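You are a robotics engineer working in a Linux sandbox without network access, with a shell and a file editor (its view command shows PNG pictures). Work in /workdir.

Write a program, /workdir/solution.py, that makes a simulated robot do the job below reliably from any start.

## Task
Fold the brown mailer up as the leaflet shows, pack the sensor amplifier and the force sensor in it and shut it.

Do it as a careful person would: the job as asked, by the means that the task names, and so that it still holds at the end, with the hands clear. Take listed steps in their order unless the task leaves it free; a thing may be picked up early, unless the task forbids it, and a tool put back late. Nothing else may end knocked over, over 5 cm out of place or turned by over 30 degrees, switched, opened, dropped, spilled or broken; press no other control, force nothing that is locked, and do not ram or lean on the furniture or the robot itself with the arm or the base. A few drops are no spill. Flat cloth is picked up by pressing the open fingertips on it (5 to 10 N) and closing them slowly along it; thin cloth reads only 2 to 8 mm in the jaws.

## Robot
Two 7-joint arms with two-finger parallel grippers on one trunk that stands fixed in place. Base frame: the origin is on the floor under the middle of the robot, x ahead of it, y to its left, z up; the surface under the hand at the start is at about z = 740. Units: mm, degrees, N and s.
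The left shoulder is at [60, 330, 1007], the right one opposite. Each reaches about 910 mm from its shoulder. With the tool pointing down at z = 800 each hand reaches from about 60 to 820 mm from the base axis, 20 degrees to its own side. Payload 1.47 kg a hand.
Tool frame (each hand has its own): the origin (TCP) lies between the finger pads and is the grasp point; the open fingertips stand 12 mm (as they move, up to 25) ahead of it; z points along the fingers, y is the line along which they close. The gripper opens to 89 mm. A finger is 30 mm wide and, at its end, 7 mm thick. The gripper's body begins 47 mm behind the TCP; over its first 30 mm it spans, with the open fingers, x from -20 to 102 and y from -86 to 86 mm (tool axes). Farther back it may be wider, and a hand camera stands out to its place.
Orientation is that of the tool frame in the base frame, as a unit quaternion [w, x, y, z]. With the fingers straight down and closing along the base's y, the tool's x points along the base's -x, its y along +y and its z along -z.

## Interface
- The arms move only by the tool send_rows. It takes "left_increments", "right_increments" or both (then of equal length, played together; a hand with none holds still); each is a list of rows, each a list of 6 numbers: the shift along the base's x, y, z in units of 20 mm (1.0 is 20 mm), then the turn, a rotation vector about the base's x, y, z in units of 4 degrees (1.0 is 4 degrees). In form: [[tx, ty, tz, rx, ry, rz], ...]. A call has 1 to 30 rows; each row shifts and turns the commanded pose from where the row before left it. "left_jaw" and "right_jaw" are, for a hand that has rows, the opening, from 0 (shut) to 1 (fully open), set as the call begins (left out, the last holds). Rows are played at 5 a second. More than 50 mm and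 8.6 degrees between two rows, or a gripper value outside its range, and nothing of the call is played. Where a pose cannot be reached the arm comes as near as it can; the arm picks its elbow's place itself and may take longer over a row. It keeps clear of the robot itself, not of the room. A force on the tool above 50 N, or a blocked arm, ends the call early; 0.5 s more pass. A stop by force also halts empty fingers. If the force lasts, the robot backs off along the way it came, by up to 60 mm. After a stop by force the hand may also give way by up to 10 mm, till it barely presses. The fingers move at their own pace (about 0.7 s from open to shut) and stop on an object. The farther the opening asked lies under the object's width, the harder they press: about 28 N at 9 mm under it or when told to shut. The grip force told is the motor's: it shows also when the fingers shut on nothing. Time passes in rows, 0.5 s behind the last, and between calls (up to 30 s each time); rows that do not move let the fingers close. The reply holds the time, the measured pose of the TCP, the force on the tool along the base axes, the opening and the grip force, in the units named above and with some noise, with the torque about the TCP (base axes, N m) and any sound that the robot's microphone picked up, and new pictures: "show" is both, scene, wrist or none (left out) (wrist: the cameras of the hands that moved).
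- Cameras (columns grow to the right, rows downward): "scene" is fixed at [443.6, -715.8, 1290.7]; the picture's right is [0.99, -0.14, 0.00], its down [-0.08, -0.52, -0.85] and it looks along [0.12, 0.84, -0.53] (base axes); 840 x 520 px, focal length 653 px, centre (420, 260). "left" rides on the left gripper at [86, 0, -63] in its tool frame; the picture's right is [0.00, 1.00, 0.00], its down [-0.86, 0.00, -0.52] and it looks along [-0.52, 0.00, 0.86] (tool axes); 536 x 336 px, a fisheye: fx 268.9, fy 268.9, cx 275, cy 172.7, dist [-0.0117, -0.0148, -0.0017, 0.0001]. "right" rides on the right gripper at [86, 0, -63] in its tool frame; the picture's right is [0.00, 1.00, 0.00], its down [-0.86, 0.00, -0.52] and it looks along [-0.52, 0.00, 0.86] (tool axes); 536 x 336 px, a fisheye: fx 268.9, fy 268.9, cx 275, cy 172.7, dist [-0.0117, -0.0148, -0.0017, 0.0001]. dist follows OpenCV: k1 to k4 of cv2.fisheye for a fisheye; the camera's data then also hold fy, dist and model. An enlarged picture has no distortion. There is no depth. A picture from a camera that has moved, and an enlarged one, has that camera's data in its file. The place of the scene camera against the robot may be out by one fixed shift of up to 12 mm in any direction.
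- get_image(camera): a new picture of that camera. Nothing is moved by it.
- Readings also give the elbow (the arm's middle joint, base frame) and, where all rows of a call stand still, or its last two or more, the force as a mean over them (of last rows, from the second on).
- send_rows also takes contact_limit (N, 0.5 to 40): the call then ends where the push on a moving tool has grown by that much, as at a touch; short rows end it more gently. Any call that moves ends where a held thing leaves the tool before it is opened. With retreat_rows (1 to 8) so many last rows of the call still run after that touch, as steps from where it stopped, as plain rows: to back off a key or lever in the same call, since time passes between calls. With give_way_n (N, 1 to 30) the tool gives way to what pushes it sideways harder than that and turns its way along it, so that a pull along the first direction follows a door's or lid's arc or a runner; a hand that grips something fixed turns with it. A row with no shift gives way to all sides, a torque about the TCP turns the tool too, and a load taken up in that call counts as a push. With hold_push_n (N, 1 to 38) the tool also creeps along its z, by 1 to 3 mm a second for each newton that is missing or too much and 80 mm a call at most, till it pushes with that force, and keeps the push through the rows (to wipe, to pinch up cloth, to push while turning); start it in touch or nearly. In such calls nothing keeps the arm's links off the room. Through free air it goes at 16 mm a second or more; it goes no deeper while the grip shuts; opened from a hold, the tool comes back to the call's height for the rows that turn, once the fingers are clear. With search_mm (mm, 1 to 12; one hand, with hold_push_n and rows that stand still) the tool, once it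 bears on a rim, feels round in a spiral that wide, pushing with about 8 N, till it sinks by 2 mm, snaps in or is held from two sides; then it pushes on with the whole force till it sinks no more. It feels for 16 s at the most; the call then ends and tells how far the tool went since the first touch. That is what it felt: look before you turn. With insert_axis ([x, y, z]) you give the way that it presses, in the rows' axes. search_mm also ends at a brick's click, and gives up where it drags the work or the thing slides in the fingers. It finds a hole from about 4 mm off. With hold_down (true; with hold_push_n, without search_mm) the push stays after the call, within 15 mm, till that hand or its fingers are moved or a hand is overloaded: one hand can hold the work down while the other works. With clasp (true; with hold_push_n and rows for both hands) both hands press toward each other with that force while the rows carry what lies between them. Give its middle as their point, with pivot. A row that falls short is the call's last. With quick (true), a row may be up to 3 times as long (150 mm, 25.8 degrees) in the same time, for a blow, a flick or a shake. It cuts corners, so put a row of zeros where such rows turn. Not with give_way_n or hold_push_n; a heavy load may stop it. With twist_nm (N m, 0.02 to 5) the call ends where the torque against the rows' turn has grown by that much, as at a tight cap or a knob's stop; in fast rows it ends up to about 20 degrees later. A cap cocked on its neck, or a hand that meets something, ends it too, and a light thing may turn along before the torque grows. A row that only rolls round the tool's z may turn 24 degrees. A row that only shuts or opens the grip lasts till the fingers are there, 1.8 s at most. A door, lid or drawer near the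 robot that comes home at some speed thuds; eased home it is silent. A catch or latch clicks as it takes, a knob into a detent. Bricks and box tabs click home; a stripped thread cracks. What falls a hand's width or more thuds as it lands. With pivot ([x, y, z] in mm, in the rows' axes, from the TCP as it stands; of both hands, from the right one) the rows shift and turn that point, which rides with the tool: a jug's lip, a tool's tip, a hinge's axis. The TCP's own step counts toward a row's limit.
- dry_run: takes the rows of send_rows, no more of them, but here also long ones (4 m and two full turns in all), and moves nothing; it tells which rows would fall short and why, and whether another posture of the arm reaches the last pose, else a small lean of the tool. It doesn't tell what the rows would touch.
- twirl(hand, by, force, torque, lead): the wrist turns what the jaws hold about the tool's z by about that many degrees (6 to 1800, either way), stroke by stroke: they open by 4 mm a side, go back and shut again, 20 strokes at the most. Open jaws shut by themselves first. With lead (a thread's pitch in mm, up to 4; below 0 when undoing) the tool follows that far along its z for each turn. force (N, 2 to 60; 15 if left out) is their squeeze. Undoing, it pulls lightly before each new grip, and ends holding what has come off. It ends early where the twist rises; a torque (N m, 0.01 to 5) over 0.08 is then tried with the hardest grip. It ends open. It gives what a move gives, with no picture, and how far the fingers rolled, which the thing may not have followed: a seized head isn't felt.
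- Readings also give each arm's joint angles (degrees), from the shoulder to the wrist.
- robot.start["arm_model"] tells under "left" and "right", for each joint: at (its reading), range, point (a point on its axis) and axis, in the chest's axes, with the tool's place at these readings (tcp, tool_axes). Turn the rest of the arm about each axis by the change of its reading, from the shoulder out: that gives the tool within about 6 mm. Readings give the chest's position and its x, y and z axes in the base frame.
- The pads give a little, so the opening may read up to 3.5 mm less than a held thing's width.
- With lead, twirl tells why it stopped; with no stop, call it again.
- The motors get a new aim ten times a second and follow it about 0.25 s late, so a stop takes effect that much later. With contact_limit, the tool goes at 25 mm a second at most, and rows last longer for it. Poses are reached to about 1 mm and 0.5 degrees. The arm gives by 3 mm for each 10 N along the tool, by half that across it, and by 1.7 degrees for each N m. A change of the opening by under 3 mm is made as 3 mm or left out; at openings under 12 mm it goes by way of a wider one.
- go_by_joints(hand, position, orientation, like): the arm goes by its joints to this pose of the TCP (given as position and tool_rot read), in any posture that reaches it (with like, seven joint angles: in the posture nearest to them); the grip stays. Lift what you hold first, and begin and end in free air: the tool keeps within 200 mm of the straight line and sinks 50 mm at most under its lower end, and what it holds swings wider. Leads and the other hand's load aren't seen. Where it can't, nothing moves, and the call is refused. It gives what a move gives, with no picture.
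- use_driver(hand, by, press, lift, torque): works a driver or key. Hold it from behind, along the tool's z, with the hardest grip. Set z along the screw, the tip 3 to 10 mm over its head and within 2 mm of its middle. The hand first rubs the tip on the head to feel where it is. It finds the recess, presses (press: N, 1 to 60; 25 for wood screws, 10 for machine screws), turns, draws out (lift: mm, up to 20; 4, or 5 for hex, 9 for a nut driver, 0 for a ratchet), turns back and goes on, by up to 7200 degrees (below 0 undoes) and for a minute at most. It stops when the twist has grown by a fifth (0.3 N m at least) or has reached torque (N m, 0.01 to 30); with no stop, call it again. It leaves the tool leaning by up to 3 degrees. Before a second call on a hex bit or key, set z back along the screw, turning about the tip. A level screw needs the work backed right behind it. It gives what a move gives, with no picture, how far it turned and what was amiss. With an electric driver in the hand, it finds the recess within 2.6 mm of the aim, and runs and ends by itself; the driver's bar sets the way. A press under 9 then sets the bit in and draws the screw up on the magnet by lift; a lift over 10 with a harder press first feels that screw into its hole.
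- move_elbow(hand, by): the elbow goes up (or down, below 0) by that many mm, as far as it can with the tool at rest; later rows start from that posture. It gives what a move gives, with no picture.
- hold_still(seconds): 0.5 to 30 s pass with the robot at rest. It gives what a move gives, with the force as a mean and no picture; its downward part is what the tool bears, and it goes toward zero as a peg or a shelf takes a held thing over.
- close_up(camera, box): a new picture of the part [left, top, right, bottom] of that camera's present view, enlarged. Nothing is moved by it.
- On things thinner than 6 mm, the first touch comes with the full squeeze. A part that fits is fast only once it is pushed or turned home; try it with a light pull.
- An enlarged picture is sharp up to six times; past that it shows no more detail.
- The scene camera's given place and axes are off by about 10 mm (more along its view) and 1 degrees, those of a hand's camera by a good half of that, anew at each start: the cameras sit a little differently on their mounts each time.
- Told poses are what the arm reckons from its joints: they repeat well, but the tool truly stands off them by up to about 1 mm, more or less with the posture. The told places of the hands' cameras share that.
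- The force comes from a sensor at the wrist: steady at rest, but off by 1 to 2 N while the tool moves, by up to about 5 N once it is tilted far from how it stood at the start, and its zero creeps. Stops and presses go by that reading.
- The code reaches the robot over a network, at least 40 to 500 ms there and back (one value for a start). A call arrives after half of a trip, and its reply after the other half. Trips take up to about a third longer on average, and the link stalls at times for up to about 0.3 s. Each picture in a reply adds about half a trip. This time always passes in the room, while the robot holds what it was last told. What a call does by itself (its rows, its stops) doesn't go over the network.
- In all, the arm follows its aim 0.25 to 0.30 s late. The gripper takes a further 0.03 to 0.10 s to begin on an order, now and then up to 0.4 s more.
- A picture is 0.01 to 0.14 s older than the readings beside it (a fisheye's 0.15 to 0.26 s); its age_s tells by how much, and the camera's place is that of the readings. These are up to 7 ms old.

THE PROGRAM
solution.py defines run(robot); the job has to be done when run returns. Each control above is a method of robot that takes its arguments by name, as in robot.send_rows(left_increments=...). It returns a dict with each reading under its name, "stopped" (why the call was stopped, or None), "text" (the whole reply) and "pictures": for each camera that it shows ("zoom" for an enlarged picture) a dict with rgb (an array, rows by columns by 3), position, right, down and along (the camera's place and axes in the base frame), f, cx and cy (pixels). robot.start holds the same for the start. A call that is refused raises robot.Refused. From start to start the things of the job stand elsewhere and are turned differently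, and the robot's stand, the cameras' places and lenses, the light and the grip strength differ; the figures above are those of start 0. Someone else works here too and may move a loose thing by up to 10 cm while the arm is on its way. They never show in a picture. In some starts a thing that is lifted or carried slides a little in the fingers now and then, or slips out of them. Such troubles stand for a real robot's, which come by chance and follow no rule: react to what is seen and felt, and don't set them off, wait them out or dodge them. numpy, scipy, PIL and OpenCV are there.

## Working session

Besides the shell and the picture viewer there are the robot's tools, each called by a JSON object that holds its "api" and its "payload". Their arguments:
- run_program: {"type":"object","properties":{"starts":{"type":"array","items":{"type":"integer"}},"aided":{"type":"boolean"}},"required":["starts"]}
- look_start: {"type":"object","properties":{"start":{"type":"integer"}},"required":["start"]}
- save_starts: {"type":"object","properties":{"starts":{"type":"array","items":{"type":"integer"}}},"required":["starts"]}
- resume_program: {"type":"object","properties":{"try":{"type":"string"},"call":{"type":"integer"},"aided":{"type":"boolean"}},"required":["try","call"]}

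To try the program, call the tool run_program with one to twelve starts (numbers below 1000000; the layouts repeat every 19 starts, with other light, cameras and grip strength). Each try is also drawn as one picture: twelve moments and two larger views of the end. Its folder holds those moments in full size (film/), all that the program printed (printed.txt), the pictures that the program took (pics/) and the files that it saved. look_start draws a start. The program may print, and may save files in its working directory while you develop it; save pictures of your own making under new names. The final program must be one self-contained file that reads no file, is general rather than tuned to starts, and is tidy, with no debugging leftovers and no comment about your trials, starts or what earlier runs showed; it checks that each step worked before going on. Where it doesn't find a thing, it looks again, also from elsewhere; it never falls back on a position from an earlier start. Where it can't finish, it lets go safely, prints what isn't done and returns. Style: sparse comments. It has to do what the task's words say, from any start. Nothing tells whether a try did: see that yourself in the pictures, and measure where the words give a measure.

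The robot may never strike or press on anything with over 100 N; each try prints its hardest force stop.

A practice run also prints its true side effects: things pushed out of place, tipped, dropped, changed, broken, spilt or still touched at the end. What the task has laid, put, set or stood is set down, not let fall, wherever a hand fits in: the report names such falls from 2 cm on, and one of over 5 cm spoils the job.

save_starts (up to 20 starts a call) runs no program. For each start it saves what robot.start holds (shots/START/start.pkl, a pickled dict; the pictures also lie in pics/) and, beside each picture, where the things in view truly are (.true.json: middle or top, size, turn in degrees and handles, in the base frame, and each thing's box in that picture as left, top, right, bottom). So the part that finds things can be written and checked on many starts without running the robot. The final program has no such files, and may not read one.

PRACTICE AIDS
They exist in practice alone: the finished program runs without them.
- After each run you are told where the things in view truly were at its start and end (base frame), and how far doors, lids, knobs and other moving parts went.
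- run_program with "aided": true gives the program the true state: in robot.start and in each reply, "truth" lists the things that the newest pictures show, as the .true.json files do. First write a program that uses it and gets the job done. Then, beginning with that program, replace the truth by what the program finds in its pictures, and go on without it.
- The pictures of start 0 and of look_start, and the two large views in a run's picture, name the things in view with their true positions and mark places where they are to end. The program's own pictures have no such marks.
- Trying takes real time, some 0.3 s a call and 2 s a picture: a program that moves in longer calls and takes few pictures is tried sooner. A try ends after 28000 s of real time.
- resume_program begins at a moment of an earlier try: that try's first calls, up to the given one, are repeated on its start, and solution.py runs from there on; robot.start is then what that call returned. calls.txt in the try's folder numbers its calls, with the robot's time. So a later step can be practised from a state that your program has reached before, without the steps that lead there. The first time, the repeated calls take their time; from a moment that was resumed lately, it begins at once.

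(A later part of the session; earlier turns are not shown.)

{"api": "run_program", "payload": {"starts": [57,58,59,60,62,63,69,71,72,73,75], "aided": true}}

```text
start 57: the program ran to its end; ended at 809 s after 437 calls; force stops 0; side effects: none; picture: runs/064_start57/film.png
truly, at the start (base frame, mm): brown mailer middle [522.0, -78.0, 741.0], turned -71.0 degrees; sensor amplifier middle [643.0, 229.0, 748.0], turned -108.0 degrees; brown mailer inside top [526.0, -76.0, 742.0], turned -71.0 degrees; force sensor middle [613.0, -271.0, 750.0], turned 84.0 degrees; brown mailer left inner wall middle [465.0, 85.0, 741.0], turned to -0.0 degrees (shut 90.0, open 0.0); brown mailer left wall top middle [476.0, 56.0, 741.0], turned to -0.0 degrees (shut 90.0, open 0.0); brown mailer right front ear middle [486.0, -194.0, 741.0], turned to -0.0 degrees (shut 90.0, open 0.0); brown mailer left outer wall middle [486.0, 26.0, 741.0], turned to -0.0 degrees (shut 90.0, open 0.0); brown mailer front wall middle [452.0, -102.0, 741.0], turned to -0.0 degrees (shut 90.0, open 0.0); red bridge middle [528.0, 330.0, 745.0], turned -75.0 degrees; brown mailer left front ear middle [421.0, -9.0, 741.0], turned to -0.0 degrees (shut 90.0, open 0.0); brown mailer left back ear middle [559.0, 39.0, 741.0], turned to 0.0 degrees (shut 90.0, open 0.0); brown mailer right outer wall middle [559.0, -181.0, 741.0], turned to -0.0 degrees (shut 90.0, open 0.0); brown mailer right wall top middle [569.0, -211.0, 741.0], turned to -0.0 degrees (shut 90.0, open 0.0); brown mailer right inner wall middle [579.0, -240.0, 741.0], turned to -0.0 degrees (shut 90.0, open 0.0); end cap middle [623.0, 300.0, 747.0], turned -90.0 degrees
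truly, at the end (base frame, mm): brown mailer inside top [468.0, -82.0, 742.0], turned -89.0 degrees; brown mailer right wall top middle [465.0, -160.0, 799.0], turned to 94.8 degrees (shut 90.0, open 0.0); brown mailer right lid wing middle [465.0, -154.0, 775.0], turned to 89.2 degrees (shut 90.0, open 0.0); brown mailer right outer wall middle [465.0, -163.0, 770.0], turned to 89.6 degrees (shut 90.0, open 0.0); brown mailer right inner wall middle [465.0, -158.0, 770.0], turned to 84.5 degrees (shut 90.0, open 0.0); brown mailer lid middle [464.0, -82.0, 797.0], turned to 91.5 degrees (shut 90.0, open 0.0); brown mailer front wall middle [418.0, -82.0, 769.0], turned to 89.2 degrees (shut 90.0, open 0.0); brown mailer tuck flap middle [420.0, -82.0, 769.0], turned to 88.1 degrees (shut 90.0, open 0.0); brown mailer back wall middle [509.0, -81.0, 770.0], turned to 91.2 degrees (shut 90.0, open 0.0); end cap middle [623.0, 300.0, 747.0], turned -90.0 degrees; end cap middle [623.0, 355.0, 747.0], turned -90.0 degrees; brown mailer left wall top middle [463.0, -3.0, 799.0], turned to 91.4 degrees (shut 90.0, open 0.0); brown mailer left lid wing middle [463.0, -9.0, 775.0], turned to 89.0 degrees (shut 90.0, open 0.0); brown mailer left outer wall middle [463.0, -1.0, 770.0], turned to 89.5 degrees (shut 90.0, open 0.0); holder base middle [578.0, 500.0, 806.0], turned -90.0 degrees
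truly, parts that move: brown mailer left inner wall turns from 90 (shut) to 0 (open) degrees: -0 at the start, -0 to 106.1 on the way, 87.9 at the end; brown mailer left wall top turns from 90 (shut) to 0 (open) degrees: -0 at the start, -0 to 103.8 on the way, 91.4 at the end; brown mailer right front ear turns from 90 (shut) to 0 (open) degrees: -0 at the start, -5.6 to 144 on the way, 89.4 at the end; brown mailer left outer wall turns from 90 (shut) to 0 (open) degrees: -0 at the start, -2.9 to 90.4 on the way, 89.5 at the end; brown mailer front wall turns from 90 (shut) to 0 (open) degrees: -0 at the start, -34.3 to 142.8 on the way, 89.2 at the end; brown mailer left front ear turns from 90 (shut) to 0 (open) degrees: -0 at the start, -5.6 to 143 on the way, 89.4 at the end; brown mailer left back ear turns from 90 (shut) to 0 (open) degrees: 0 at the start, -1.2 to 143.4 on the way, 89.4 at the end; brown mailer right outer wall turns from 90 (shut) to 0 (open) degrees: -0 at the start, -2.8 to 90.4 on the way, 89.6 at the end
The mailer is folded, packed and shut.

start 58: the program ran to its end; ended at 723 s after 388 calls; force stops 0; side effects: none; picture: runs/064_start58/film.png
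truly, at the start (base frame, mm): brown mailer middle [486.0, -100.0, 741.0], turned -88.0 degrees; sensor amplifier middle [630.0, 66.0, 748.0], turned -7.0 degrees; brown mailer inside top [490.0, -100.0, 742.0], turned -88.0 degrees; force sensor middle [676.0, -336.0, 749.0], turned 129.0 degrees; brown mailer right inner wall middle [491.0, -272.0, 741.0], turned to -0.0 degrees (shut 90.0, open 0.0); brown mailer right wall top middle [490.0, -242.0, 741.0], turned to -0.0 degrees (shut 90.0, open 0.0); brown mailer right outer wall middle [489.0, -210.0, 741.0], turned to -0.0 degrees (shut 90.0, open 0.0); brown mailer right front ear middle [416.0, -201.0, 741.0], turned to -0.0 degrees (shut 90.0, open 0.0); brown mailer left inner wall middle [481.0, 71.0, 741.0], turned to -0.0 degrees (shut 90.0, open 0.0); brown mailer left wall top middle [482.0, 41.0, 741.0], turned to -0.0 degrees (shut 90.0, open 0.0); brown mailer right back ear middle [562.0, -196.0, 741.0], turned to 0.0 degrees (shut 90.0, open 0.0); brown mailer left outer wall middle [483.0, 10.0, 741.0], turned to -0.0 degrees (shut 90.0, open 0.0); brown mailer left front ear middle [410.0, -4.0, 741.0], turned to -0.0 degrees (shut 90.0, open 0.0); brown mailer left back ear middle [556.0, 0.0, 741.0], turned to 0.0 degrees (shut 90.0, open 0.0); brown mailer front wall middle [411.0, -103.0, 741.0], turned to 0.0 degrees (shut 90.0, open 0.0); brown mailer right lid wing middle [638.0, -190.0, 741.0], turned to 0.0 degrees (shut 90.0, open 0.0)
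truly, at the end (base frame, mm): brown mailer inside top [469.0, -115.0, 742.0], turned -90.0 degrees; brown mailer right wall top middle [466.0, -194.0, 799.0], turned to 86.6 degrees (shut 90.0, open 0.0); brown mailer right lid wing middle [466.0, -188.0, 775.0], turned to 89.0 degrees (shut 90.0, open 0.0); brown mailer right outer wall middle [466.0, -196.0, 770.0], turned to 89.5 degrees (shut 90.0, open 0.0); brown mailer right inner wall middle [466.0, -191.0, 771.0], turned to 92.7 degrees (shut 90.0, open 0.0); brown mailer lid middle [465.0, -115.0, 797.0], turned to 91.5 degrees (shut 90.0, open 0.0); red bridge middle [478.0, 280.0, 745.0], turned -75.0 degrees; brown mailer front wall middle [419.0, -115.0, 769.0], turned to 89.2 degrees (shut 90.0, open 0.0); brown mailer tuck flap middle [421.0, -115.0, 769.0], turned to 88.1 degrees (shut 90.0, open 0.0); brown mailer back wall middle [511.0, -115.0, 770.0], turned to 91.2 degrees (shut 90.0, open 0.0); brown mailer left wall top middle [465.0, -36.0, 799.0], turned to 92.2 degrees (shut 90.0, open 0.0); holder base middle [528.0, 450.0, 806.0], turned -90.0 degrees; brown mailer left lid wing middle [466.0, -42.0, 775.0], turned to 89.0 degrees (shut 90.0, open 0.0); brown mailer left inner wall middle [465.0, -39.0, 770.0], turned to 87.1 degrees (shut 90.0, open 0.0); brown mailer left front ear middle [439.0, -36.0, 768.0], turned to 89.4 degrees (shut 90.0, open 0.0); brown mailer left outer wall middle [465.0, -34.0, 770.0], turned to 89.5 degrees (shut 90.0, open 0.0)
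truly, parts that move: brown mailer right inner wall turns from 90 (shut) to 0 (open) degrees: -0 at the start, -0 to 106.1 on the way, 92.7 at the end; brown mailer right wall top turns from 90 (shut) to 0 (open) degrees: -0 at the start, -0 to 87.8 on the way, 86.6 at the end; brown mailer right outer wall turns from 90 (shut) to 0 (open) degrees: -0 at the start, -3.1 to 90.4 on the way, 89.5 at the end; brown mailer right front ear turns from 90 (shut) to 0 (open) degrees: -0 at the start, -5.4 to 143.7 on the way, 89.4 at the end; brown mailer left inner wall turns from 90 (shut) to 0 (open) degrees: -0 at the start, -0 to 106 on the way, 87.1 at the end; brown mailer left wall top turns from 90 (shut) to 0 (open) degrees: -0 at the start, -0 to 103.6 on the way, 92.2 at the end; brown mailer right back ear turns from 90 (shut) to 0 (open) degrees: 0 at the start, 0 to 146.4 on the way, 89.4 at the end; brown mailer left outer wall turns from 90 (shut) to 0 (open) degrees: -0 at the start, -3.1 to 90.4 on the way, 89.5 at the end
The mailer is folded, packed and shut.

start 59: the program ran to its end; ended at 726 s after 428 calls; force stops 0; side effects: none; picture: runs/064_start59/film.png
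truly, at the start (base frame, mm): brown mailer middle [588.0, -48.0, 741.0], turned -128.0 degrees; sensor amplifier middle [712.0, 263.0, 748.0], turned 139.0 degrees; brown mailer inside top [592.0, -51.0, 742.0], turned -128.0 degrees; force sensor middle [705.0, -188.0, 751.0], turned 71.0 degrees; brown mailer right inner wall middle [482.0, -183.0, 741.0], turned to -0.0 degrees (shut 90.0, open 0.0); brown mailer right wall top middle [501.0, -159.0, 741.0], turned to -0.0 degrees (shut 90.0, open 0.0); brown mailer right outer wall middle [520.0, -135.0, 741.0], turned to 0.0 degrees (shut 90.0, open 0.0); brown mailer right front ear middle [470.0, -80.0, 741.0], turned to -0.0 degrees (shut 90.0, open 0.0); brown mailer right back ear middle [585.0, -171.0, 741.0], turned to 0.0 degrees (shut 90.0, open 0.0); holder base middle [678.0, 600.0, 806.0], turned -90.0 degrees; brown mailer right lid wing middle [648.0, -214.0, 741.0], turned to 0.0 degrees (shut 90.0, open 0.0); brown mailer front wall middle [530.0, -2.0, 741.0], turned to -0.0 degrees (shut 90.0, open 0.0); brown mailer back wall middle [647.0, -95.0, 741.0], turned to -0.0 degrees (shut 90.0, open 0.0); red bridge middle [628.0, 430.0, 745.0], turned -75.0 degrees; brown mailer lid middle [705.0, -140.0, 741.0], turned to -0.0 degrees (shut 90.0, open 0.0)
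truly, at the end (base frame, mm): brown mailer inside top [510.0, -53.0, 742.0], turned -93.0 degrees; brown mailer right wall top middle [502.0, -132.0, 799.0], turned to 86.1 degrees (shut 90.0, open 0.0); brown mailer right lid wing middle [503.0, -126.0, 775.0], turned to 89.0 degrees (shut 90.0, open 0.0); brown mailer right outer wall middle [502.0, -134.0, 770.0], turned to 89.5 degrees (shut 90.0, open 0.0); brown mailer right inner wall middle [502.0, -129.0, 771.0], turned to 93.2 degrees (shut 90.0, open 0.0); brown mailer lid middle [506.0, -53.0, 797.0], turned to 91.5 degrees (shut 90.0, open 0.0); brown mailer front wall middle [460.0, -51.0, 769.0], turned to 89.2 degrees (shut 90.0, open 0.0); brown mailer tuck flap middle [462.0, -51.0, 769.0], turned to 88.1 degrees (shut 90.0, open 0.0); brown mailer left wall top middle [511.0, 25.0, 799.0], turned to 93.7 degrees (shut 90.0, open 0.0); brown mailer back wall middle [552.0, -56.0, 770.0], turned to 91.2 degrees (shut 90.0, open 0.0); brown mailer left outer wall middle [511.0, 28.0, 770.0], turned to 89.5 degrees (shut 90.0, open 0.0); brown mailer left lid wing middle [511.0, 20.0, 775.0], turned to 89.0 degrees (shut 90.0, open 0.0); red bridge middle [628.0, 430.0, 745.0], turned -75.0 degrees; end cap middle [723.0, 400.0, 747.0], turned -90.0 degrees; end cap middle [723.0, 455.0, 747.0], turned -90.0 degrees; drive cover middle [698.0, -529.0, 749.0], turned -115.0 degrees
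truly, parts that move: brown mailer right inner wall turns from 90 (shut) to 0 (open) degrees: -0 at the start, -0 to 106.6 on the way, 93.2 at the end; brown mailer right wall top turns from 90 (shut) to 0 (open) degrees: -0 at the start, -0 to 87.6 on the way, 86.1 at the end; brown mailer right outer wall turns from 90 (shut) to 0 (open) degrees: 0 at the start, -3 to 90.4 on the way, 89.5 at the end; brown mailer right front ear turns from 90 (shut) to 0 (open) degrees: -0 at the start, -5.3 to 141.7 on the way, 89.4 at the end; brown mailer right back ear turns from 90 (shut) to 0 (open) degrees: 0 at the start, 0 to 145.9 on the way, 89.4 at the end; brown mailer right lid wing turns from 90 (shut) to 0 (open) degrees: 0 at the start, -0.2 to 150.2 on the way, 89 at the end; brown mailer front wall turns from 90 (shut) to 0 (open) degrees: -0 at the start, -35.3 to 142.6 on the way, 89.2 at the end; brown mailer back wall turns from 90 (shut) to 0 (open) degrees: -0 at the start, -0 to 91.3 on the way, 91.2 at the end
The mailer is folded, packed and shut.

start 60: the program ran to its end; ended at 849 s after 397 calls; force stops 0; side effects: none; picture: runs/064_start60/film.png
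truly, at the start (base frame, mm): brown mailer middle [510.0, 39.0, 741.0], turned -129.0 degrees; sensor amplifier middle [723.0, 140.0, 748.0], turned -111.0 degrees; brown mailer inside top [513.0, 37.0, 742.0], turned -129.0 degrees; force sensor middle [726.0, -203.0, 749.0], turned -150.0 degrees; brown mailer right lid wing middle [568.0, -127.0, 741.0], turned to 0.0 degrees (shut 90.0, open 0.0); brown mailer left front ear middle [514.0, 162.0, 741.0], turned to -0.0 degrees (shut 90.0, open 0.0); brown mailer front wall middle [452.0, 86.0, 741.0], turned to 0.0 degrees (shut 90.0, open 0.0); brown mailer right back ear middle [506.0, -83.0, 741.0], turned to 0.0 degrees (shut 90.0, open 0.0); brown mailer right inner wall middle [403.0, -95.0, 741.0], turned to -0.0 degrees (shut 90.0, open 0.0); brown mailer right wall top middle [422.0, -71.0, 741.0], turned to -0.0 degrees (shut 90.0, open 0.0); brown mailer right outer wall middle [441.0, -47.0, 741.0], turned to -0.0 degrees (shut 90.0, open 0.0); brown mailer left outer wall middle [579.0, 125.0, 741.0], turned to -0.0 degrees (shut 90.0, open 0.0); brown mailer left wall top middle [598.0, 150.0, 741.0], turned to -0.0 degrees (shut 90.0, open 0.0); brown mailer right front ear middle [392.0, 8.0, 741.0], turned to -0.0 degrees (shut 90.0, open 0.0); brown mailer left inner wall middle [617.0, 174.0, 741.0], turned to -0.0 degrees (shut 90.0, open 0.0); brown mailer lid middle [626.0, -54.0, 741.0], turned to -0.0 degrees (shut 90.0, open 0.0)
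truly, at the end (base frame, mm): brown mailer inside top [467.0, -53.0, 742.0], turned -92.0 degrees; brown mailer right wall top middle [460.0, -131.0, 799.0], turned to 94.8 degrees (shut 90.0, open 0.0); brown mailer right lid wing middle [461.0, -125.0, 775.0], turned to 89.0 degrees (shut 90.0, open 0.0); brown mailer right outer wall middle [460.0, -133.0, 770.0], turned to 89.6 degrees (shut 90.0, open 0.0); brown mailer right inner wall middle [460.0, -128.0, 770.0], turned to 84.5 degrees (shut 90.0, open 0.0); brown mailer lid middle [463.0, -52.0, 797.0], turned to 91.5 degrees (shut 90.0, open 0.0); brown mailer left wall top middle [465.0, 26.0, 799.0], turned to 93.8 degrees (shut 90.0, open 0.0); brown mailer front wall middle [416.0, -51.0, 769.0], turned to 89.2 degrees (shut 90.0, open 0.0); brown mailer tuck flap middle [418.0, -51.0, 769.0], turned to 88.1 degrees (shut 90.0, open 0.0); brown mailer back wall middle [508.0, -54.0, 770.0], turned to 91.2 degrees (shut 90.0, open 0.0); brown mailer left outer wall middle [466.0, 29.0, 770.0], turned to 89.5 degrees (shut 90.0, open 0.0); brown mailer left lid wing middle [466.0, 20.0, 775.0], turned to 89.2 degrees (shut 90.0, open 0.0); drive cover middle [598.0, -579.0, 749.0], turned -115.0 degrees
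truly, parts that move: brown mailer right lid wing turns from 90 (shut) to 0 (open) degrees: 0 at the start, -0.5 to 150.1 on the way, 89 at the end; brown mailer left front ear turns from 90 (shut) to 0 (open) degrees: -0 at the start, -5 to 144 on the way, 89.4 at the end; brown mailer front wall turns from 90 (shut) to 0 (open) degrees: 0 at the start, -34.2 to 142.2 on the way, 89.2 at the end; brown mailer right back ear turns from 90 (shut) to 0 (open) degrees: 0 at the start, 0 to 144.3 on the way, 89.4 at the end; brown mailer right inner wall turns from 90 (shut) to 0 (open) degrees: -0 at the start, -0 to 108.2 on the way, 84.5 at the end; brown mailer right wall top turns from 90 (shut) to 0 (open) degrees: -0 at the start, -0 to 96.5 on the way, 94.8 at the end; brown mailer right outer wall turns from 90 (shut) to 0 (open) degrees: -0 at the start, -3.2 to 90.4 on the way, 89.6 at the end; brown mailer left outer wall turns from 90 (shut) to 0 (open) degrees: -0 at the start, -3.1 to 90.4 on the way, 89.5 at the end
The mailer is folded, packed and shut.

start 62: the program ran to its end; ended at 820 s after 401 calls; force stops 0; side effects: none; picture: runs/064_start62/film.png
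truly, at the start (base frame, mm): brown mailer middle [491.0, 18.0, 741.0], turned -67.0 degrees; sensor amplifier middle [680.0, 228.0, 748.0], turned 6.0 degrees; brown mailer inside top [495.0, 19.0, 742.0], turned -67.0 degrees; force sensor middle [592.0, -187.0, 749.0], turned 70.0 degrees; brown mailer left inner wall middle [425.0, 177.0, 741.0], turned to 0.0 degrees (shut 90.0, open 0.0); brown mailer left wall top middle [437.0, 148.0, 741.0], turned to 0.0 degrees (shut 90.0, open 0.0); brown mailer left outer wall middle [449.0, 119.0, 741.0], turned to -0.0 degrees (shut 90.0, open 0.0); brown mailer left back ear middle [521.0, 137.0, 741.0], turned to 0.0 degrees (shut 90.0, open 0.0); brown mailer left front ear middle [386.0, 81.0, 741.0], turned to -0.0 degrees (shut 90.0, open 0.0); brown mailer left lid wing middle [593.0, 162.0, 741.0], turned to 0.0 degrees (shut 90.0, open 0.0); brown mailer right front ear middle [461.0, -101.0, 741.0], turned to 0.0 degrees (shut 90.0, open 0.0); brown mailer back wall middle [561.0, 47.0, 741.0], turned to -0.0 degrees (shut 90.0, open 0.0); brown mailer front wall middle [422.0, -11.0, 741.0], turned to -0.0 degrees (shut 90.0, open 0.0); brown mailer right wall top middle [545.0, -113.0, 741.0], turned to -0.0 degrees (shut 90.0, open 0.0); brown mailer right inner wall middle [557.0, -141.0, 741.0], turned to -0.0 degrees (shut 90.0, open 0.0); brown mailer right outer wall middle [533.0, -84.0, 741.0], turned to 0.0 degrees (shut 90.0, open 0.0)
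truly, at the end (base frame, mm): brown mailer inside top [465.0, -56.0, 742.0], turned -90.0 degrees; brown mailer right wall top middle [461.0, -135.0, 799.0], turned to 86.1 degrees (shut 90.0, open 0.0); brown mailer right lid wing middle [461.0, -129.0, 775.0], turned to 89.0 degrees (shut 90.0, open 0.0); brown mailer right outer wall middle [461.0, -137.0, 770.0], turned to 89.5 degrees (shut 90.0, open 0.0); brown mailer right inner wall middle [461.0, -132.0, 771.0], turned to 93.2 degrees (shut 90.0, open 0.0); brown mailer lid middle [461.0, -56.0, 797.0], turned to 91.5 degrees (shut 90.0, open 0.0); brown mailer front wall middle [415.0, -56.0, 769.0], turned to 89.2 degrees (shut 90.0, open 0.0); brown mailer tuck flap middle [417.0, -56.0, 769.0], turned to 88.1 degrees (shut 90.0, open 0.0); brown mailer left wall top middle [462.0, 23.0, 799.0], turned to 91.6 degrees (shut 90.0, open 0.0); brown mailer back wall middle [507.0, -56.0, 770.0], turned to 91.2 degrees (shut 90.0, open 0.0); brown mailer left outer wall middle [462.0, 25.0, 770.0], turned to 89.5 degrees (shut 90.0, open 0.0); brown mailer left lid wing middle [462.0, 17.0, 775.0], turned to 89.0 degrees (shut 90.0, open 0.0); drive cover middle [598.0, -529.0, 749.0], turned -115.0 degrees
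truly, parts that move: brown mailer left inner wall turns from 90 (shut) to 0 (open) degrees: 0 at the start, 0 to 106 on the way, 87.7 at the end; brown mailer left wall top turns from 90 (shut) to 0 (open) degrees: 0 at the start, 0 to 103.6 on the way, 91.6 at the end; brown mailer left outer wall turns from 90 (shut) to 0 (open) degrees: -0 at the start, -2.7 to 90.4 on the way, 89.5 at the end; brown mailer left back ear turns from 90 (shut) to 0 (open) degrees: 0 at the start, -0.8 to 143.7 on the way, 89.4 at the end; brown mailer left front ear turns from 90 (shut) to 0 (open) degrees: -0 at the start, -5 to 144.8 on the way, 89.4 at the end; brown mailer left lid wing turns from 90 (shut) to 0 (open) degrees: 0 at the start, -0.2 to 151.6 on the way, 89 at the end; brown mailer right front ear turns from 90 (shut) to 0 (open) degrees: 0 at the start, -4.9 to 142.5 on the way, 89.4 at the end; brown mailer back wall turns from 90 (shut) to 0 (open) degrees: -0 at the start, -0 to 91.3 on the way, 91.2 at the end
The mailer is folded, packed and shut.

start 63: the program ran to its end; ended at 758 s after 394 calls; force stops 0; side effects: none; picture: runs/064_start63/film.png
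truly, at the start (base frame, mm): brown mailer middle [475.0, -67.0, 741.0], turned -110.0 degrees; sensor amplifier middle [566.0, 207.0, 748.0], turned 20.0 degrees; brown mailer inside top [479.0, -68.0, 742.0], turned -110.0 degrees; force sensor middle [739.0, -210.0, 749.0], turned -99.0 degrees; brown mailer right lid wing middle [584.0, -205.0, 741.0], turned to 0.0 degrees (shut 90.0, open 0.0); brown mailer right back ear middle [511.0, -184.0, 741.0], turned to 0.0 degrees (shut 90.0, open 0.0); brown mailer lid middle [615.0, -116.0, 741.0], turned to -0.0 degrees (shut 90.0, open 0.0); brown mailer right wall top middle [428.0, -200.0, 741.0], turned to -0.0 degrees (shut 90.0, open 0.0); brown mailer right outer wall middle [438.0, -170.0, 741.0], turned to -0.0 degrees (shut 90.0, open 0.0); brown mailer right inner wall middle [418.0, -229.0, 741.0], turned to -0.0 degrees (shut 90.0, open 0.0); brown mailer back wall middle [546.0, -92.0, 741.0], turned to -0.0 degrees (shut 90.0, open 0.0); brown mailer tuck flap middle [682.0, -140.0, 741.0], turned to -0.0 degrees (shut 90.0, open 0.0); brown mailer right front ear middle [373.0, -135.0, 741.0], turned to -0.0 degrees (shut 90.0, open 0.0); brown mailer left lid wing middle [647.0, -28.0, 741.0], turned to 0.0 degrees (shut 90.0, open 0.0); brown mailer left back ear middle [577.0, 1.0, 741.0], turned to 0.0 degrees (shut 90.0, open 0.0); brown mailer front wall middle [405.0, -42.0, 741.0], turned to 0.0 degrees (shut 90.0, open 0.0)
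truly, at the end (base frame, mm): brown mailer inside top [467.0, -58.0, 742.0], turned -92.0 degrees; brown mailer right wall top middle [461.0, -136.0, 799.0], turned to 94.6 degrees (shut 90.0, open 0.0); brown mailer right lid wing middle [461.0, -131.0, 775.0], turned to 89.0 degrees (shut 90.0, open 0.0); brown mailer right outer wall middle [461.0, -139.0, 770.0], turned to 89.6 degrees (shut 90.0, open 0.0); brown mailer right inner wall middle [461.0, -134.0, 770.0], turned to 84.7 degrees (shut 90.0, open 0.0); red bridge middle [528.0, 380.0, 745.0], turned -75.0 degrees; brown mailer lid middle [463.0, -58.0, 797.0], turned to 91.5 degrees (shut 90.0, open 0.0); brown mailer front wall middle [417.0, -56.0, 769.0], turned to 89.2 degrees (shut 90.0, open 0.0); brown mailer tuck flap middle [419.0, -56.0, 769.0], turned to 88.1 degrees (shut 90.0, open 0.0); brown mailer back wall middle [508.0, -59.0, 770.0], turned to 91.2 degrees (shut 90.0, open 0.0); brown mailer left wall top middle [465.0, 21.0, 799.0], turned to 92.4 degrees (shut 90.0, open 0.0); end cap middle [623.0, 350.0, 747.0], turned -90.0 degrees; brown mailer left outer wall middle [465.0, 23.0, 770.0], turned to 89.5 degrees (shut 90.0, open 0.0); end cap middle [623.0, 405.0, 747.0], turned -90.0 degrees; brown mailer left lid wing middle [466.0, 15.0, 775.0], turned to 89.0 degrees (shut 90.0, open 0.0); brown mailer left inner wall middle [465.0, 18.0, 770.0], turned to 86.9 degrees (shut 90.0, open 0.0)
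truly, parts that move: brown mailer right lid wing turns from 90 (shut) to 0 (open) degrees: 0 at the start, -0.4 to 151.4 on the way, 89 at the end; brown mailer right back ear turns from 90 (shut) to 0 (open) degrees: 0 at the start, 0 to 144.8 on the way, 89.4 at the end; brown mailer lid turns from 90 (shut) to 0 (open) degrees: -0 at the start, -1.3 to 91.5 on the way, 91.5 at the end; brown mailer right wall top turns from 90 (shut) to 0 (open) degrees: -0 at the start, -0 to 96.3 on the way, 94.6 at the end; brown mailer right outer wall turns from 90 (shut) to 0 (open) degrees: -0 at the start, -3.3 to 90.5 on the way, 89.6 at the end; brown mailer right inner wall turns from 90 (shut) to 0 (open) degrees: -0 at the start, -0 to 109.1 on the way, 84.7 at the end; brown mailer back wall turns from 90 (shut) to 0 (open) degrees: -0 at the start, -0 to 91.3 on the way, 91.2 at the end; brown mailer tuck flap turns from 90 (shut) to 0 (open) degrees: -0 at the start, -0 to 127.5 on the way, 88.1 at the end
The mailer is folded, packed and shut.

start 69: the program ran to its end; ended at 889 s after 475 calls; force stops 0; side effects: none; picture: runs/064_start69/film.png
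truly, at the start (base frame, mm): brown mailer middle [432.0, -19.0, 741.0], turned -77.0 degrees; sensor amplifier middle [646.0, 254.0, 748.0], turned 34.0 degrees; brown mailer inside top [436.0, -18.0, 742.0], turned -77.0 degrees; force sensor middle [668.0, -140.0, 749.0], turned -80.0 degrees; brown mailer right inner wall middle [471.0, -186.0, 741.0], turned to -0.0 degrees (shut 90.0, open 0.0); brown mailer right wall top middle [464.0, -156.0, 741.0], turned to -0.0 degrees (shut 90.0, open 0.0); brown mailer right front ear middle [383.0, -131.0, 741.0], turned to -0.0 degrees (shut 90.0, open 0.0); brown mailer right outer wall middle [457.0, -126.0, 741.0], turned to -0.0 degrees (shut 90.0, open 0.0); brown mailer right back ear middle [525.0, -98.0, 741.0], turned to 0.0 degrees (shut 90.0, open 0.0); brown mailer left inner wall middle [392.0, 149.0, 741.0], turned to -0.0 degrees (shut 90.0, open 0.0); brown mailer left wall top middle [399.0, 119.0, 741.0], turned to -0.0 degrees (shut 90.0, open 0.0); brown mailer left outer wall middle [407.0, 88.0, 741.0], turned to -0.0 degrees (shut 90.0, open 0.0); brown mailer left back ear middle [481.0, 94.0, 741.0], turned to 0.0 degrees (shut 90.0, open 0.0); brown mailer front wall middle [359.0, -36.0, 741.0], turned to 0.0 degrees (shut 90.0, open 0.0); brown mailer left lid wing middle [556.0, 107.0, 741.0], turned to 0.0 degrees (shut 90.0, open 0.0); brown mailer left front ear middle [338.0, 60.0, 741.0], turned to -0.0 degrees (shut 90.0, open 0.0)
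truly, at the end (base frame, mm): brown mailer inside top [469.0, -58.0, 742.0], turned -90.0 degrees; brown mailer right wall top middle [465.0, -137.0, 799.0], turned to 94.9 degrees (shut 90.0, open 0.0); brown mailer right lid wing middle [465.0, -131.0, 775.0], turned to 89.4 degrees (shut 90.0, open 0.0); brown mailer right outer wall middle [465.0, -139.0, 770.0], turned to 89.6 degrees (shut 90.0, open 0.0); brown mailer right inner wall middle [465.0, -134.0, 770.0], turned to 84.3 degrees (shut 90.0, open 0.0); brown mailer lid middle [465.0, -58.0, 797.0], turned to 91.5 degrees (shut 90.0, open 0.0); brown mailer front wall middle [418.0, -58.0, 769.0], turned to 89.2 degrees (shut 90.0, open 0.0); brown mailer tuck flap middle [420.0, -58.0, 769.0], turned to 88.1 degrees (shut 90.0, open 0.0); brown mailer back wall middle [510.0, -58.0, 770.0], turned to 91.2 degrees (shut 90.0, open 0.0); brown mailer left wall top middle [465.0, 21.0, 799.0], turned to 91.6 degrees (shut 90.0, open 0.0); brown mailer left outer wall middle [465.0, 23.0, 770.0], turned to 89.5 degrees (shut 90.0, open 0.0); brown mailer left lid wing middle [465.0, 15.0, 775.0], turned to 89.0 degrees (shut 90.0, open 0.0); drive cover middle [548.0, -479.0, 749.0], turned -115.0 degrees; lobed disc middle [493.0, -594.0, 745.0], turned -70.0 degrees; output flange middle [583.0, -600.0, 767.0], turned -90.0 degrees
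truly, parts that move: brown mailer right inner wall turns from 90 (shut) to 0 (open) degrees: -0 at the start, -0 to 107.6 on the way, 84.3 at the end; brown mailer right wall top turns from 90 (shut) to 0 (open) degrees: -0 at the start, -0 to 96.4 on the way, 94.9 at the end; brown mailer right front ear turns from 90 (shut) to 0 (open) degrees: -0 at the start, -4.8 to 144.1 on the way, 89.4 at the end; brown mailer right outer wall turns from 90 (shut) to 0 (open) degrees: -0 at the start, -3.2 to 90.4 on the way, 89.6 at the end; brown mailer right back ear turns from 90 (shut) to 0 (open) degrees: 0 at the start, 0 to 142.9 on the way, 89.4 at the end; brown mailer left inner wall turns from 90 (shut) to 0 (open) degrees: -0 at the start, -0 to 106.3 on the way, 87.7 at the end; brown mailer left wall top turns from 90 (shut) to 0 (open) degrees: -0 at the start, -0 to 103.5 on the way, 91.6 at the end; brown mailer left outer wall turns from 90 (shut) to 0 (open) degrees: -0 at the start, -3.2 to 90.4 on the way, 89.5 at the end
The mailer is folded, packed and shut.

start 71: the program ran to its end; ended at 729 s after 394 calls; force stops 0; side effects: none; picture: runs/064_start71/film.png
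truly, at the start (base frame, mm): brown mailer middle [519.0, 22.0, 741.0], turned -115.0 degrees; sensor amplifier middle [659.0, 177.0, 750.0], turned -135.0 degrees; brown mailer inside top [522.0, 20.0, 742.0], turned -115.0 degrees; force sensor middle [761.0, -186.0, 749.0], turned 150.0 degrees; brown mailer left front ear middle [493.0, 141.0, 741.0], turned to -0.0 degrees (shut 90.0, open 0.0); brown mailer right inner wall middle [447.0, -134.0, 741.0], turned to -0.0 degrees (shut 90.0, open 0.0); brown mailer right wall top middle [459.0, -107.0, 741.0], turned to -0.0 degrees (shut 90.0, open 0.0); brown mailer front wall middle [451.0, 53.0, 741.0], turned to -0.0 degrees (shut 90.0, open 0.0); brown mailer right outer wall middle [472.0, -78.0, 741.0], turned to -0.0 degrees (shut 90.0, open 0.0); brown mailer left outer wall middle [565.0, 122.0, 741.0], turned to -0.0 degrees (shut 90.0, open 0.0); brown mailer left wall top middle [578.0, 150.0, 741.0], turned to -0.0 degrees (shut 90.0, open 0.0); brown mailer left inner wall middle [591.0, 178.0, 741.0], turned to -0.0 degrees (shut 90.0, open 0.0); brown mailer right back ear middle [544.0, -98.0, 741.0], turned to 0.0 degrees (shut 90.0, open 0.0); brown mailer right front ear middle [411.0, -37.0, 741.0], turned to -0.0 degrees (shut 90.0, open 0.0); brown mailer right lid wing middle [615.0, -126.0, 741.0], turned to 0.0 degrees (shut 90.0, open 0.0); brown mailer left back ear middle [626.0, 80.0, 741.0], turned to 0.0 degrees (shut 90.0, open 0.0)
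truly, at the end (base frame, mm): brown mailer inside top [468.0, -56.0, 742.0], turned -92.0 degrees; brown mailer right wall top middle [462.0, -135.0, 799.0], turned to 94.5 degrees (shut 90.0, open 0.0); brown mailer right lid wing middle [462.0, -129.0, 775.0], turned to 89.0 degrees (shut 90.0, open 0.0); brown mailer right outer wall middle [461.0, -137.0, 770.0], turned to 89.6 degrees (shut 90.0, open 0.0); brown mailer right inner wall middle [462.0, -132.0, 770.0], turned to 84.8 degrees (shut 90.0, open 0.0); brown mailer lid middle [464.0, -56.0, 797.0], turned to 91.5 degrees (shut 90.0, open 0.0); brown mailer front wall middle [418.0, -55.0, 769.0], turned to 89.2 degrees (shut 90.0, open 0.0); brown mailer tuck flap middle [420.0, -55.0, 769.0], turned to 88.1 degrees (shut 90.0, open 0.0); brown mailer left wall top middle [467.0, 22.0, 799.0], turned to 93.8 degrees (shut 90.0, open 0.0); brown mailer back wall middle [510.0, -58.0, 770.0], turned to 91.2 degrees (shut 90.0, open 0.0); brown mailer left outer wall middle [467.0, 25.0, 770.0], turned to 89.5 degrees (shut 90.0, open 0.0); brown mailer left lid wing middle [467.0, 16.0, 775.0], turned to 89.5 degrees (shut 90.0, open 0.0); drive cover middle [648.0, -579.0, 749.0], turned -115.0 degrees
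truly, parts that move: brown mailer left front ear turns from 90 (shut) to 0 (open) degrees: -0 at the start, -4.1 to 142.9 on the way, 89.4 at the end; brown mailer right inner wall turns from 90 (shut) to 0 (open) degrees: -0 at the start, -0 to 109.4 on the way, 84.8 at the end; brown mailer right wall top turns from 90 (shut) to 0 (open) degrees: -0 at the start, -0 to 96.3 on the way, 94.5 at the end; brown mailer front wall turns from 90 (shut) to 0 (open) degrees: -0 at the start, -33.6 to 141.2 on the way, 89.2 at the end; brown mailer right outer wall turns from 90 (shut) to 0 (open) degrees: -0 at the start, -2.7 to 90.4 on the way, 89.6 at the end; brown mailer left outer wall turns from 90 (shut) to 0 (open) degrees: -0 at the start, -2.6 to 90.4 on the way, 89.5 at the end; brown mailer left wall top turns from 90 (shut) to 0 (open) degrees: -0 at the start, -0 to 103.7 on the way, 93.8 at the end; brown mailer left inner wall turns from 90 (shut) to 0 (open) degrees: -0 at the start, -0 to 106.9 on the way, 85.4 at the end
The mailer is folded, packed and shut.

start 72: the program ran to its end; ended at 695 s after 410 calls; force stops 0; side effects: none; picture: runs/064_start72/film.png
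truly, at the start (base frame, mm): brown mailer middle [475.0, 71.0, 741.0], turned -112.0 degrees; sensor amplifier middle [699.0, 256.0, 748.0], turned -108.0 degrees; brown mailer inside top [479.0, 70.0, 742.0], turned -112.0 degrees; force sensor middle [594.0, -208.0, 749.0], turned -155.0 degrees; brown mailer right inner wall middle [412.0, -89.0, 741.0], turned to -0.0 degrees (shut 90.0, open 0.0); brown mailer right wall top middle [423.0, -60.0, 741.0], turned to -0.0 degrees (shut 90.0, open 0.0); brown mailer right outer wall middle [435.0, -31.0, 741.0], turned to -0.0 degrees (shut 90.0, open 0.0); brown mailer right back ear middle [507.0, -47.0, 741.0], turned to 0.0 degrees (shut 90.0, open 0.0); brown mailer right lid wing middle [579.0, -71.0, 741.0], turned to 0.0 degrees (shut 90.0, open 0.0); brown mailer right front ear middle [371.0, 7.0, 741.0], turned to -0.0 degrees (shut 90.0, open 0.0); holder base middle [578.0, 550.0, 806.0], turned -90.0 degrees; brown mailer back wall middle [545.0, 43.0, 741.0], turned to -0.0 degrees (shut 90.0, open 0.0); brown mailer lid middle [613.0, 16.0, 741.0], turned to -0.0 degrees (shut 90.0, open 0.0); brown mailer front wall middle [406.0, 98.0, 741.0], turned to 0.0 degrees (shut 90.0, open 0.0); red bridge middle [528.0, 380.0, 745.0], turned -75.0 degrees; brown mailer tuck flap middle [679.0, -10.0, 741.0], turned to -0.0 degrees (shut 90.0, open 0.0)
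truly, at the end (base frame, mm): brown mailer inside top [468.0, -56.0, 742.0], turned -92.0 degrees; brown mailer right wall top middle [461.0, -135.0, 799.0], turned to 86.6 degrees (shut 90.0, open 0.0); brown mailer right lid wing middle [462.0, -129.0, 775.0], turned to 89.0 degrees (shut 90.0, open 0.0); brown mailer right outer wall middle [461.0, -137.0, 770.0], turned to 89.5 degrees (shut 90.0, open 0.0); brown mailer right inner wall middle [461.0, -132.0, 771.0], turned to 92.6 degrees (shut 90.0, open 0.0); red bridge middle [528.0, 380.0, 745.0], turned -75.0 degrees; brown mailer lid middle [464.0, -56.0, 797.0], turned to 91.5 degrees (shut 90.0, open 0.0); brown mailer front wall middle [417.0, -55.0, 769.0], turned to 89.2 degrees (shut 90.0, open 0.0); brown mailer tuck flap middle [419.0, -55.0, 769.0], turned to 88.1 degrees (shut 90.0, open 0.0); brown mailer back wall middle [509.0, -58.0, 770.0], turned to 91.2 degrees (shut 90.0, open 0.0); brown mailer left wall top middle [466.0, 23.0, 799.0], turned to 93.9 degrees (shut 90.0, open 0.0); end cap middle [623.0, 350.0, 747.0], turned -90.0 degrees; brown mailer left outer wall middle [466.0, 25.0, 770.0], turned to 89.6 degrees (shut 90.0, open 0.0); end cap middle [623.0, 405.0, 747.0], turned -90.0 degrees; brown mailer left lid wing middle [466.0, 17.0, 775.0], turned to 89.0 degrees (shut 90.0, open 0.0); holder base middle [578.0, 550.0, 806.0], turned -90.0 degrees
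truly, parts that move: brown mailer right inner wall turns from 90 (shut) to 0 (open) degrees: -0 at the start, -0 to 107.5 on the way, 92.6 at the end; brown mailer right wall top turns from 90 (shut) to 0 (open) degrees: -0 at the start, -0 to 87.9 on the way, 86.6 at the end; brown mailer right outer wall turns from 90 (shut) to 0 (open) degrees: -0 at the start, -2.8 to 90.3 on the way, 89.5 at the end; brown mailer right back ear turns from 90 (shut) to 0 (open) degrees: 0 at the start, 0 to 144.6 on the way, 89.4 at the end; brown mailer right lid wing turns from 90 (shut) to 0 (open) degrees: 0 at the start, -0.1 to 152.6 on the way, 89 at the end; brown mailer right front ear turns from 90 (shut) to 0 (open) degrees: -0 at the start, -5.6 to 142.6 on the way, 89.4 at the end; brown mailer back wall turns from 90 (shut) to 0 (open) degrees: -0 at the start, -0 to 91.3 on the way, 91.2 at the end; brown mailer lid turns from 90 (shut) to 0 (open) degrees: -0 at the start, -1.3 to 91.5 on the way, 91.5 at the end
The mailer is folded, packed and shut.

start 73: the program ran to its end; ended at 830 s after 438 calls; force stops 0; side effects: none; picture: runs/064_start73/film.png
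truly, at the start (base frame, mm): brown mailer middle [488.0, -111.0, 741.0], turned -111.0 degrees; sensor amplifier middle [635.0, 189.0, 748.0], turned -123.0 degrees; brown mailer inside top [492.0, -112.0, 742.0], turned -111.0 degrees; force sensor middle [664.0, -219.0, 751.0], turned -12.0 degrees; brown mailer left front ear middle [456.0, 7.0, 741.0], turned to -0.0 degrees (shut 90.0, open 0.0); brown mailer left inner wall middle [551.0, 49.0, 741.0], turned to -0.0 degrees (shut 90.0, open 0.0); brown mailer right inner wall middle [426.0, -271.0, 741.0], turned to -0.0 degrees (shut 90.0, open 0.0); brown mailer right wall top middle [437.0, -242.0, 741.0], turned to -0.0 degrees (shut 90.0, open 0.0); brown mailer left wall top middle [540.0, 21.0, 741.0], turned to -0.0 degrees (shut 90.0, open 0.0); brown mailer right outer wall middle [448.0, -213.0, 741.0], turned to 0.0 degrees (shut 90.0, open 0.0); brown mailer right front ear middle [384.0, -176.0, 741.0], turned to 0.0 degrees (shut 90.0, open 0.0); brown mailer left outer wall middle [528.0, -8.0, 741.0], turned to -0.0 degrees (shut 90.0, open 0.0); brown mailer right back ear middle [521.0, -229.0, 741.0], turned to 0.0 degrees (shut 90.0, open 0.0); red bridge middle [528.0, 380.0, 745.0], turned -75.0 degrees; brown mailer front wall middle [419.0, -84.0, 741.0], turned to -0.0 degrees (shut 90.0, open 0.0); end cap middle [623.0, 350.0, 747.0], turned -90.0 degrees
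truly, at the end (base frame, mm): brown mailer inside top [468.0, -58.0, 742.0], turned -92.0 degrees; brown mailer right wall top middle [462.0, -136.0, 799.0], turned to 94.0 degrees (shut 90.0, open 0.0); brown mailer right lid wing middle [463.0, -131.0, 775.0], turned to 89.0 degrees (shut 90.0, open 0.0); brown mailer right outer wall middle [462.0, -139.0, 770.0], turned to 89.6 degrees (shut 90.0, open 0.0); brown mailer right inner wall middle [462.0, -134.0, 770.0], turned to 85.3 degrees (shut 90.0, open 0.0); brown mailer lid middle [464.0, -58.0, 797.0], turned to 91.5 degrees (shut 90.0, open 0.0); brown mailer front wall middle [418.0, -56.0, 769.0], turned to 89.2 degrees (shut 90.0, open 0.0); brown mailer tuck flap middle [420.0, -56.0, 769.0], turned to 88.1 degrees (shut 90.0, open 0.0); brown mailer back wall middle [510.0, -59.0, 770.0], turned to 91.2 degrees (shut 90.0, open 0.0); brown mailer left wall top middle [467.0, 21.0, 799.0], turned to 94.5 degrees (shut 90.0, open 0.0); brown mailer left outer wall middle [467.0, 23.0, 770.0], turned to 89.6 degrees (shut 90.0, open 0.0); brown mailer left lid wing middle [467.0, 15.0, 775.0], turned to 89.0 degrees (shut 90.0, open 0.0); brown mailer left inner wall middle [467.0, 18.0, 770.0], turned to 84.8 degrees (shut 90.0, open 0.0); drive cover middle [598.0, -579.0, 749.0], turned -115.0 degrees
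truly, parts that move: brown mailer left front ear turns from 90 (shut) to 0 (open) degrees: -0 at the start, -4.1 to 143.2 on the way, 89.4 at the end; brown mailer left inner wall turns from 90 (shut) to 0 (open) degrees: -0 at the start, -0 to 106.3 on the way, 84.8 at the end; brown mailer right inner wall turns from 90 (shut) to 0 (open) degrees: -0 at the start, -0 to 108.9 on the way, 85.3 at the end; brown mailer right wall top turns from 90 (shut) to 0 (open) degrees: -0 at the start, -0 to 95.8 on the way, 94 at the end; brown mailer left wall top turns from 90 (shut) to 0 (open) degrees: -0 at the start, -0 to 103.8 on the way, 94.5 at the end; brown mailer right outer wall turns from 90 (shut) to 0 (open) degrees: 0 at the start, -3.2 to 90.4 on the way, 89.6 at the end; brown mailer right front ear turns from 90 (shut) to 0 (open) degrees: 0 at the start, -3.9 to 146.4 on the way, 89.4 at the end; brown mailer left outer wall turns from 90 (shut) to 0 (open) degrees: -0 at the start, -3.1 to 90.4 on the way, 89.6 at the end
The mailer is folded, packed and shut.

start 75: the program ran to its end; ended at 764 s after 419 calls; force stops 0; side effects: none; picture: runs/064_start75/film.png
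truly, at the start (base frame, mm): brown mailer middle [481.0, -159.0, 741.0], turned -55.0 degrees; sensor amplifier middle [522.0, 115.0, 748.0], turned 167.0 degrees; brown mailer inside top [485.0, -157.0, 742.0], turned -55.0 degrees; force sensor middle [650.0, -327.0, 749.0], turned 60.0 degrees; brown mailer right front ear middle [477.0, -282.0, 741.0], turned to -0.0 degrees (shut 90.0, open 0.0); brown mailer right inner wall middle [579.0, -301.0, 741.0], turned to -0.0 degrees (shut 90.0, open 0.0); brown mailer right wall top middle [562.0, -276.0, 741.0], turned to -0.0 degrees (shut 90.0, open 0.0); brown mailer right outer wall middle [544.0, -250.0, 741.0], turned to -0.0 degrees (shut 90.0, open 0.0); brown mailer right back ear middle [597.0, -198.0, 741.0], turned to 0.0 degrees (shut 90.0, open 0.0); brown mailer front wall middle [420.0, -202.0, 741.0], turned to 0.0 degrees (shut 90.0, open 0.0); brown mailer back wall middle [543.0, -117.0, 741.0], turned to -0.0 degrees (shut 90.0, open 0.0); brown mailer right lid wing middle [658.0, -151.0, 741.0], turned to 0.0 degrees (shut 90.0, open 0.0); brown mailer left inner wall middle [384.0, -18.0, 741.0], turned to -0.0 degrees (shut 90.0, open 0.0); brown mailer left wall top middle [401.0, -43.0, 741.0], turned to -0.0 degrees (shut 90.0, open 0.0); brown mailer left outer wall middle [419.0, -69.0, 741.0], turned to -0.0 degrees (shut 90.0, open 0.0); brown mailer left front ear middle [365.0, -120.0, 741.0], turned to -0.0 degrees (shut 90.0, open 0.0)
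truly, at the end (base frame, mm): brown mailer inside top [465.0, -111.0, 742.0], turned -90.0 degrees; brown mailer right wall top middle [461.0, -190.0, 799.0], turned to 92.2 degrees (shut 90.0, open 0.0); brown mailer right lid wing middle [461.0, -184.0, 775.0], turned to 89.0 degrees (shut 90.0, open 0.0); brown mailer right outer wall middle [461.0, -192.0, 770.0], turned to 89.5 degrees (shut 90.0, open 0.0); brown mailer right inner wall middle [461.0, -187.0, 770.0], turned to 87.0 degrees (shut 90.0, open 0.0); brown mailer lid middle [461.0, -111.0, 797.0], turned to 91.5 degrees (shut 90.0, open 0.0); red bridge middle [478.0, 280.0, 745.0], turned -75.0 degrees; brown mailer front wall middle [415.0, -111.0, 769.0], turned to 89.2 degrees (shut 90.0, open 0.0); brown mailer tuck flap middle [417.0, -111.0, 769.0], turned to 88.1 degrees (shut 90.0, open 0.0); brown mailer back wall middle [506.0, -111.0, 770.0], turned to 91.2 degrees (shut 90.0, open 0.0); end cap middle [573.0, 250.0, 747.0], turned -90.0 degrees; end cap middle [573.0, 305.0, 747.0], turned -90.0 degrees; brown mailer left wall top middle [461.0, -33.0, 799.0], turned to 93.7 degrees (shut 90.0, open 0.0); brown mailer left lid wing middle [462.0, -38.0, 775.0], turned to 89.0 degrees (shut 90.0, open 0.0); brown mailer left inner wall middle [461.0, -35.0, 770.0], turned to 85.5 degrees (shut 90.0, open 0.0); brown mailer left front ear middle [435.0, -33.0, 768.0], turned to 89.4 degrees (shut 90.0, open 0.0)
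truly, parts that move: brown mailer right front ear turns from 90 (shut) to 0 (open) degrees: -0 at the start, -5.5 to 142.1 on the way, 89.4 at the end; brown mailer right inner wall turns from 90 (shut) to 0 (open) degrees: -0 at the start, -0 to 105.8 on the way, 87 at the end; brown mailer right wall top turns from 90 (shut) to 0 (open) degrees: -0 at the start, -0 to 93.3 on the way, 92.2 at the end; brown mailer right outer wall turns from 90 (shut) to 0 (open) degrees: -0 at the start, -2.7 to 90.4 on the way, 89.5 at the end; brown mailer right back ear turns from 90 (shut) to 0 (open) degrees: 0 at the start, 0 to 144.7 on the way, 89.4 at the end; brown mailer front wall turns from 90 (shut) to 0 (open) degrees: 0 at the start, -35.9 to 142.7 on the way, 89.2 at the end; brown mailer back wall turns from 90 (shut) to 0 (open) degrees: -0 at the start, -0 to 142.8 on the way, 91.2 at the end; brown mailer right lid wing turns from 90 (shut) to 0 (open) degrees: 0 at the start, -0.8 to 150.8 on the way, 89 at the end
The mailer is folded, packed and shut.
```

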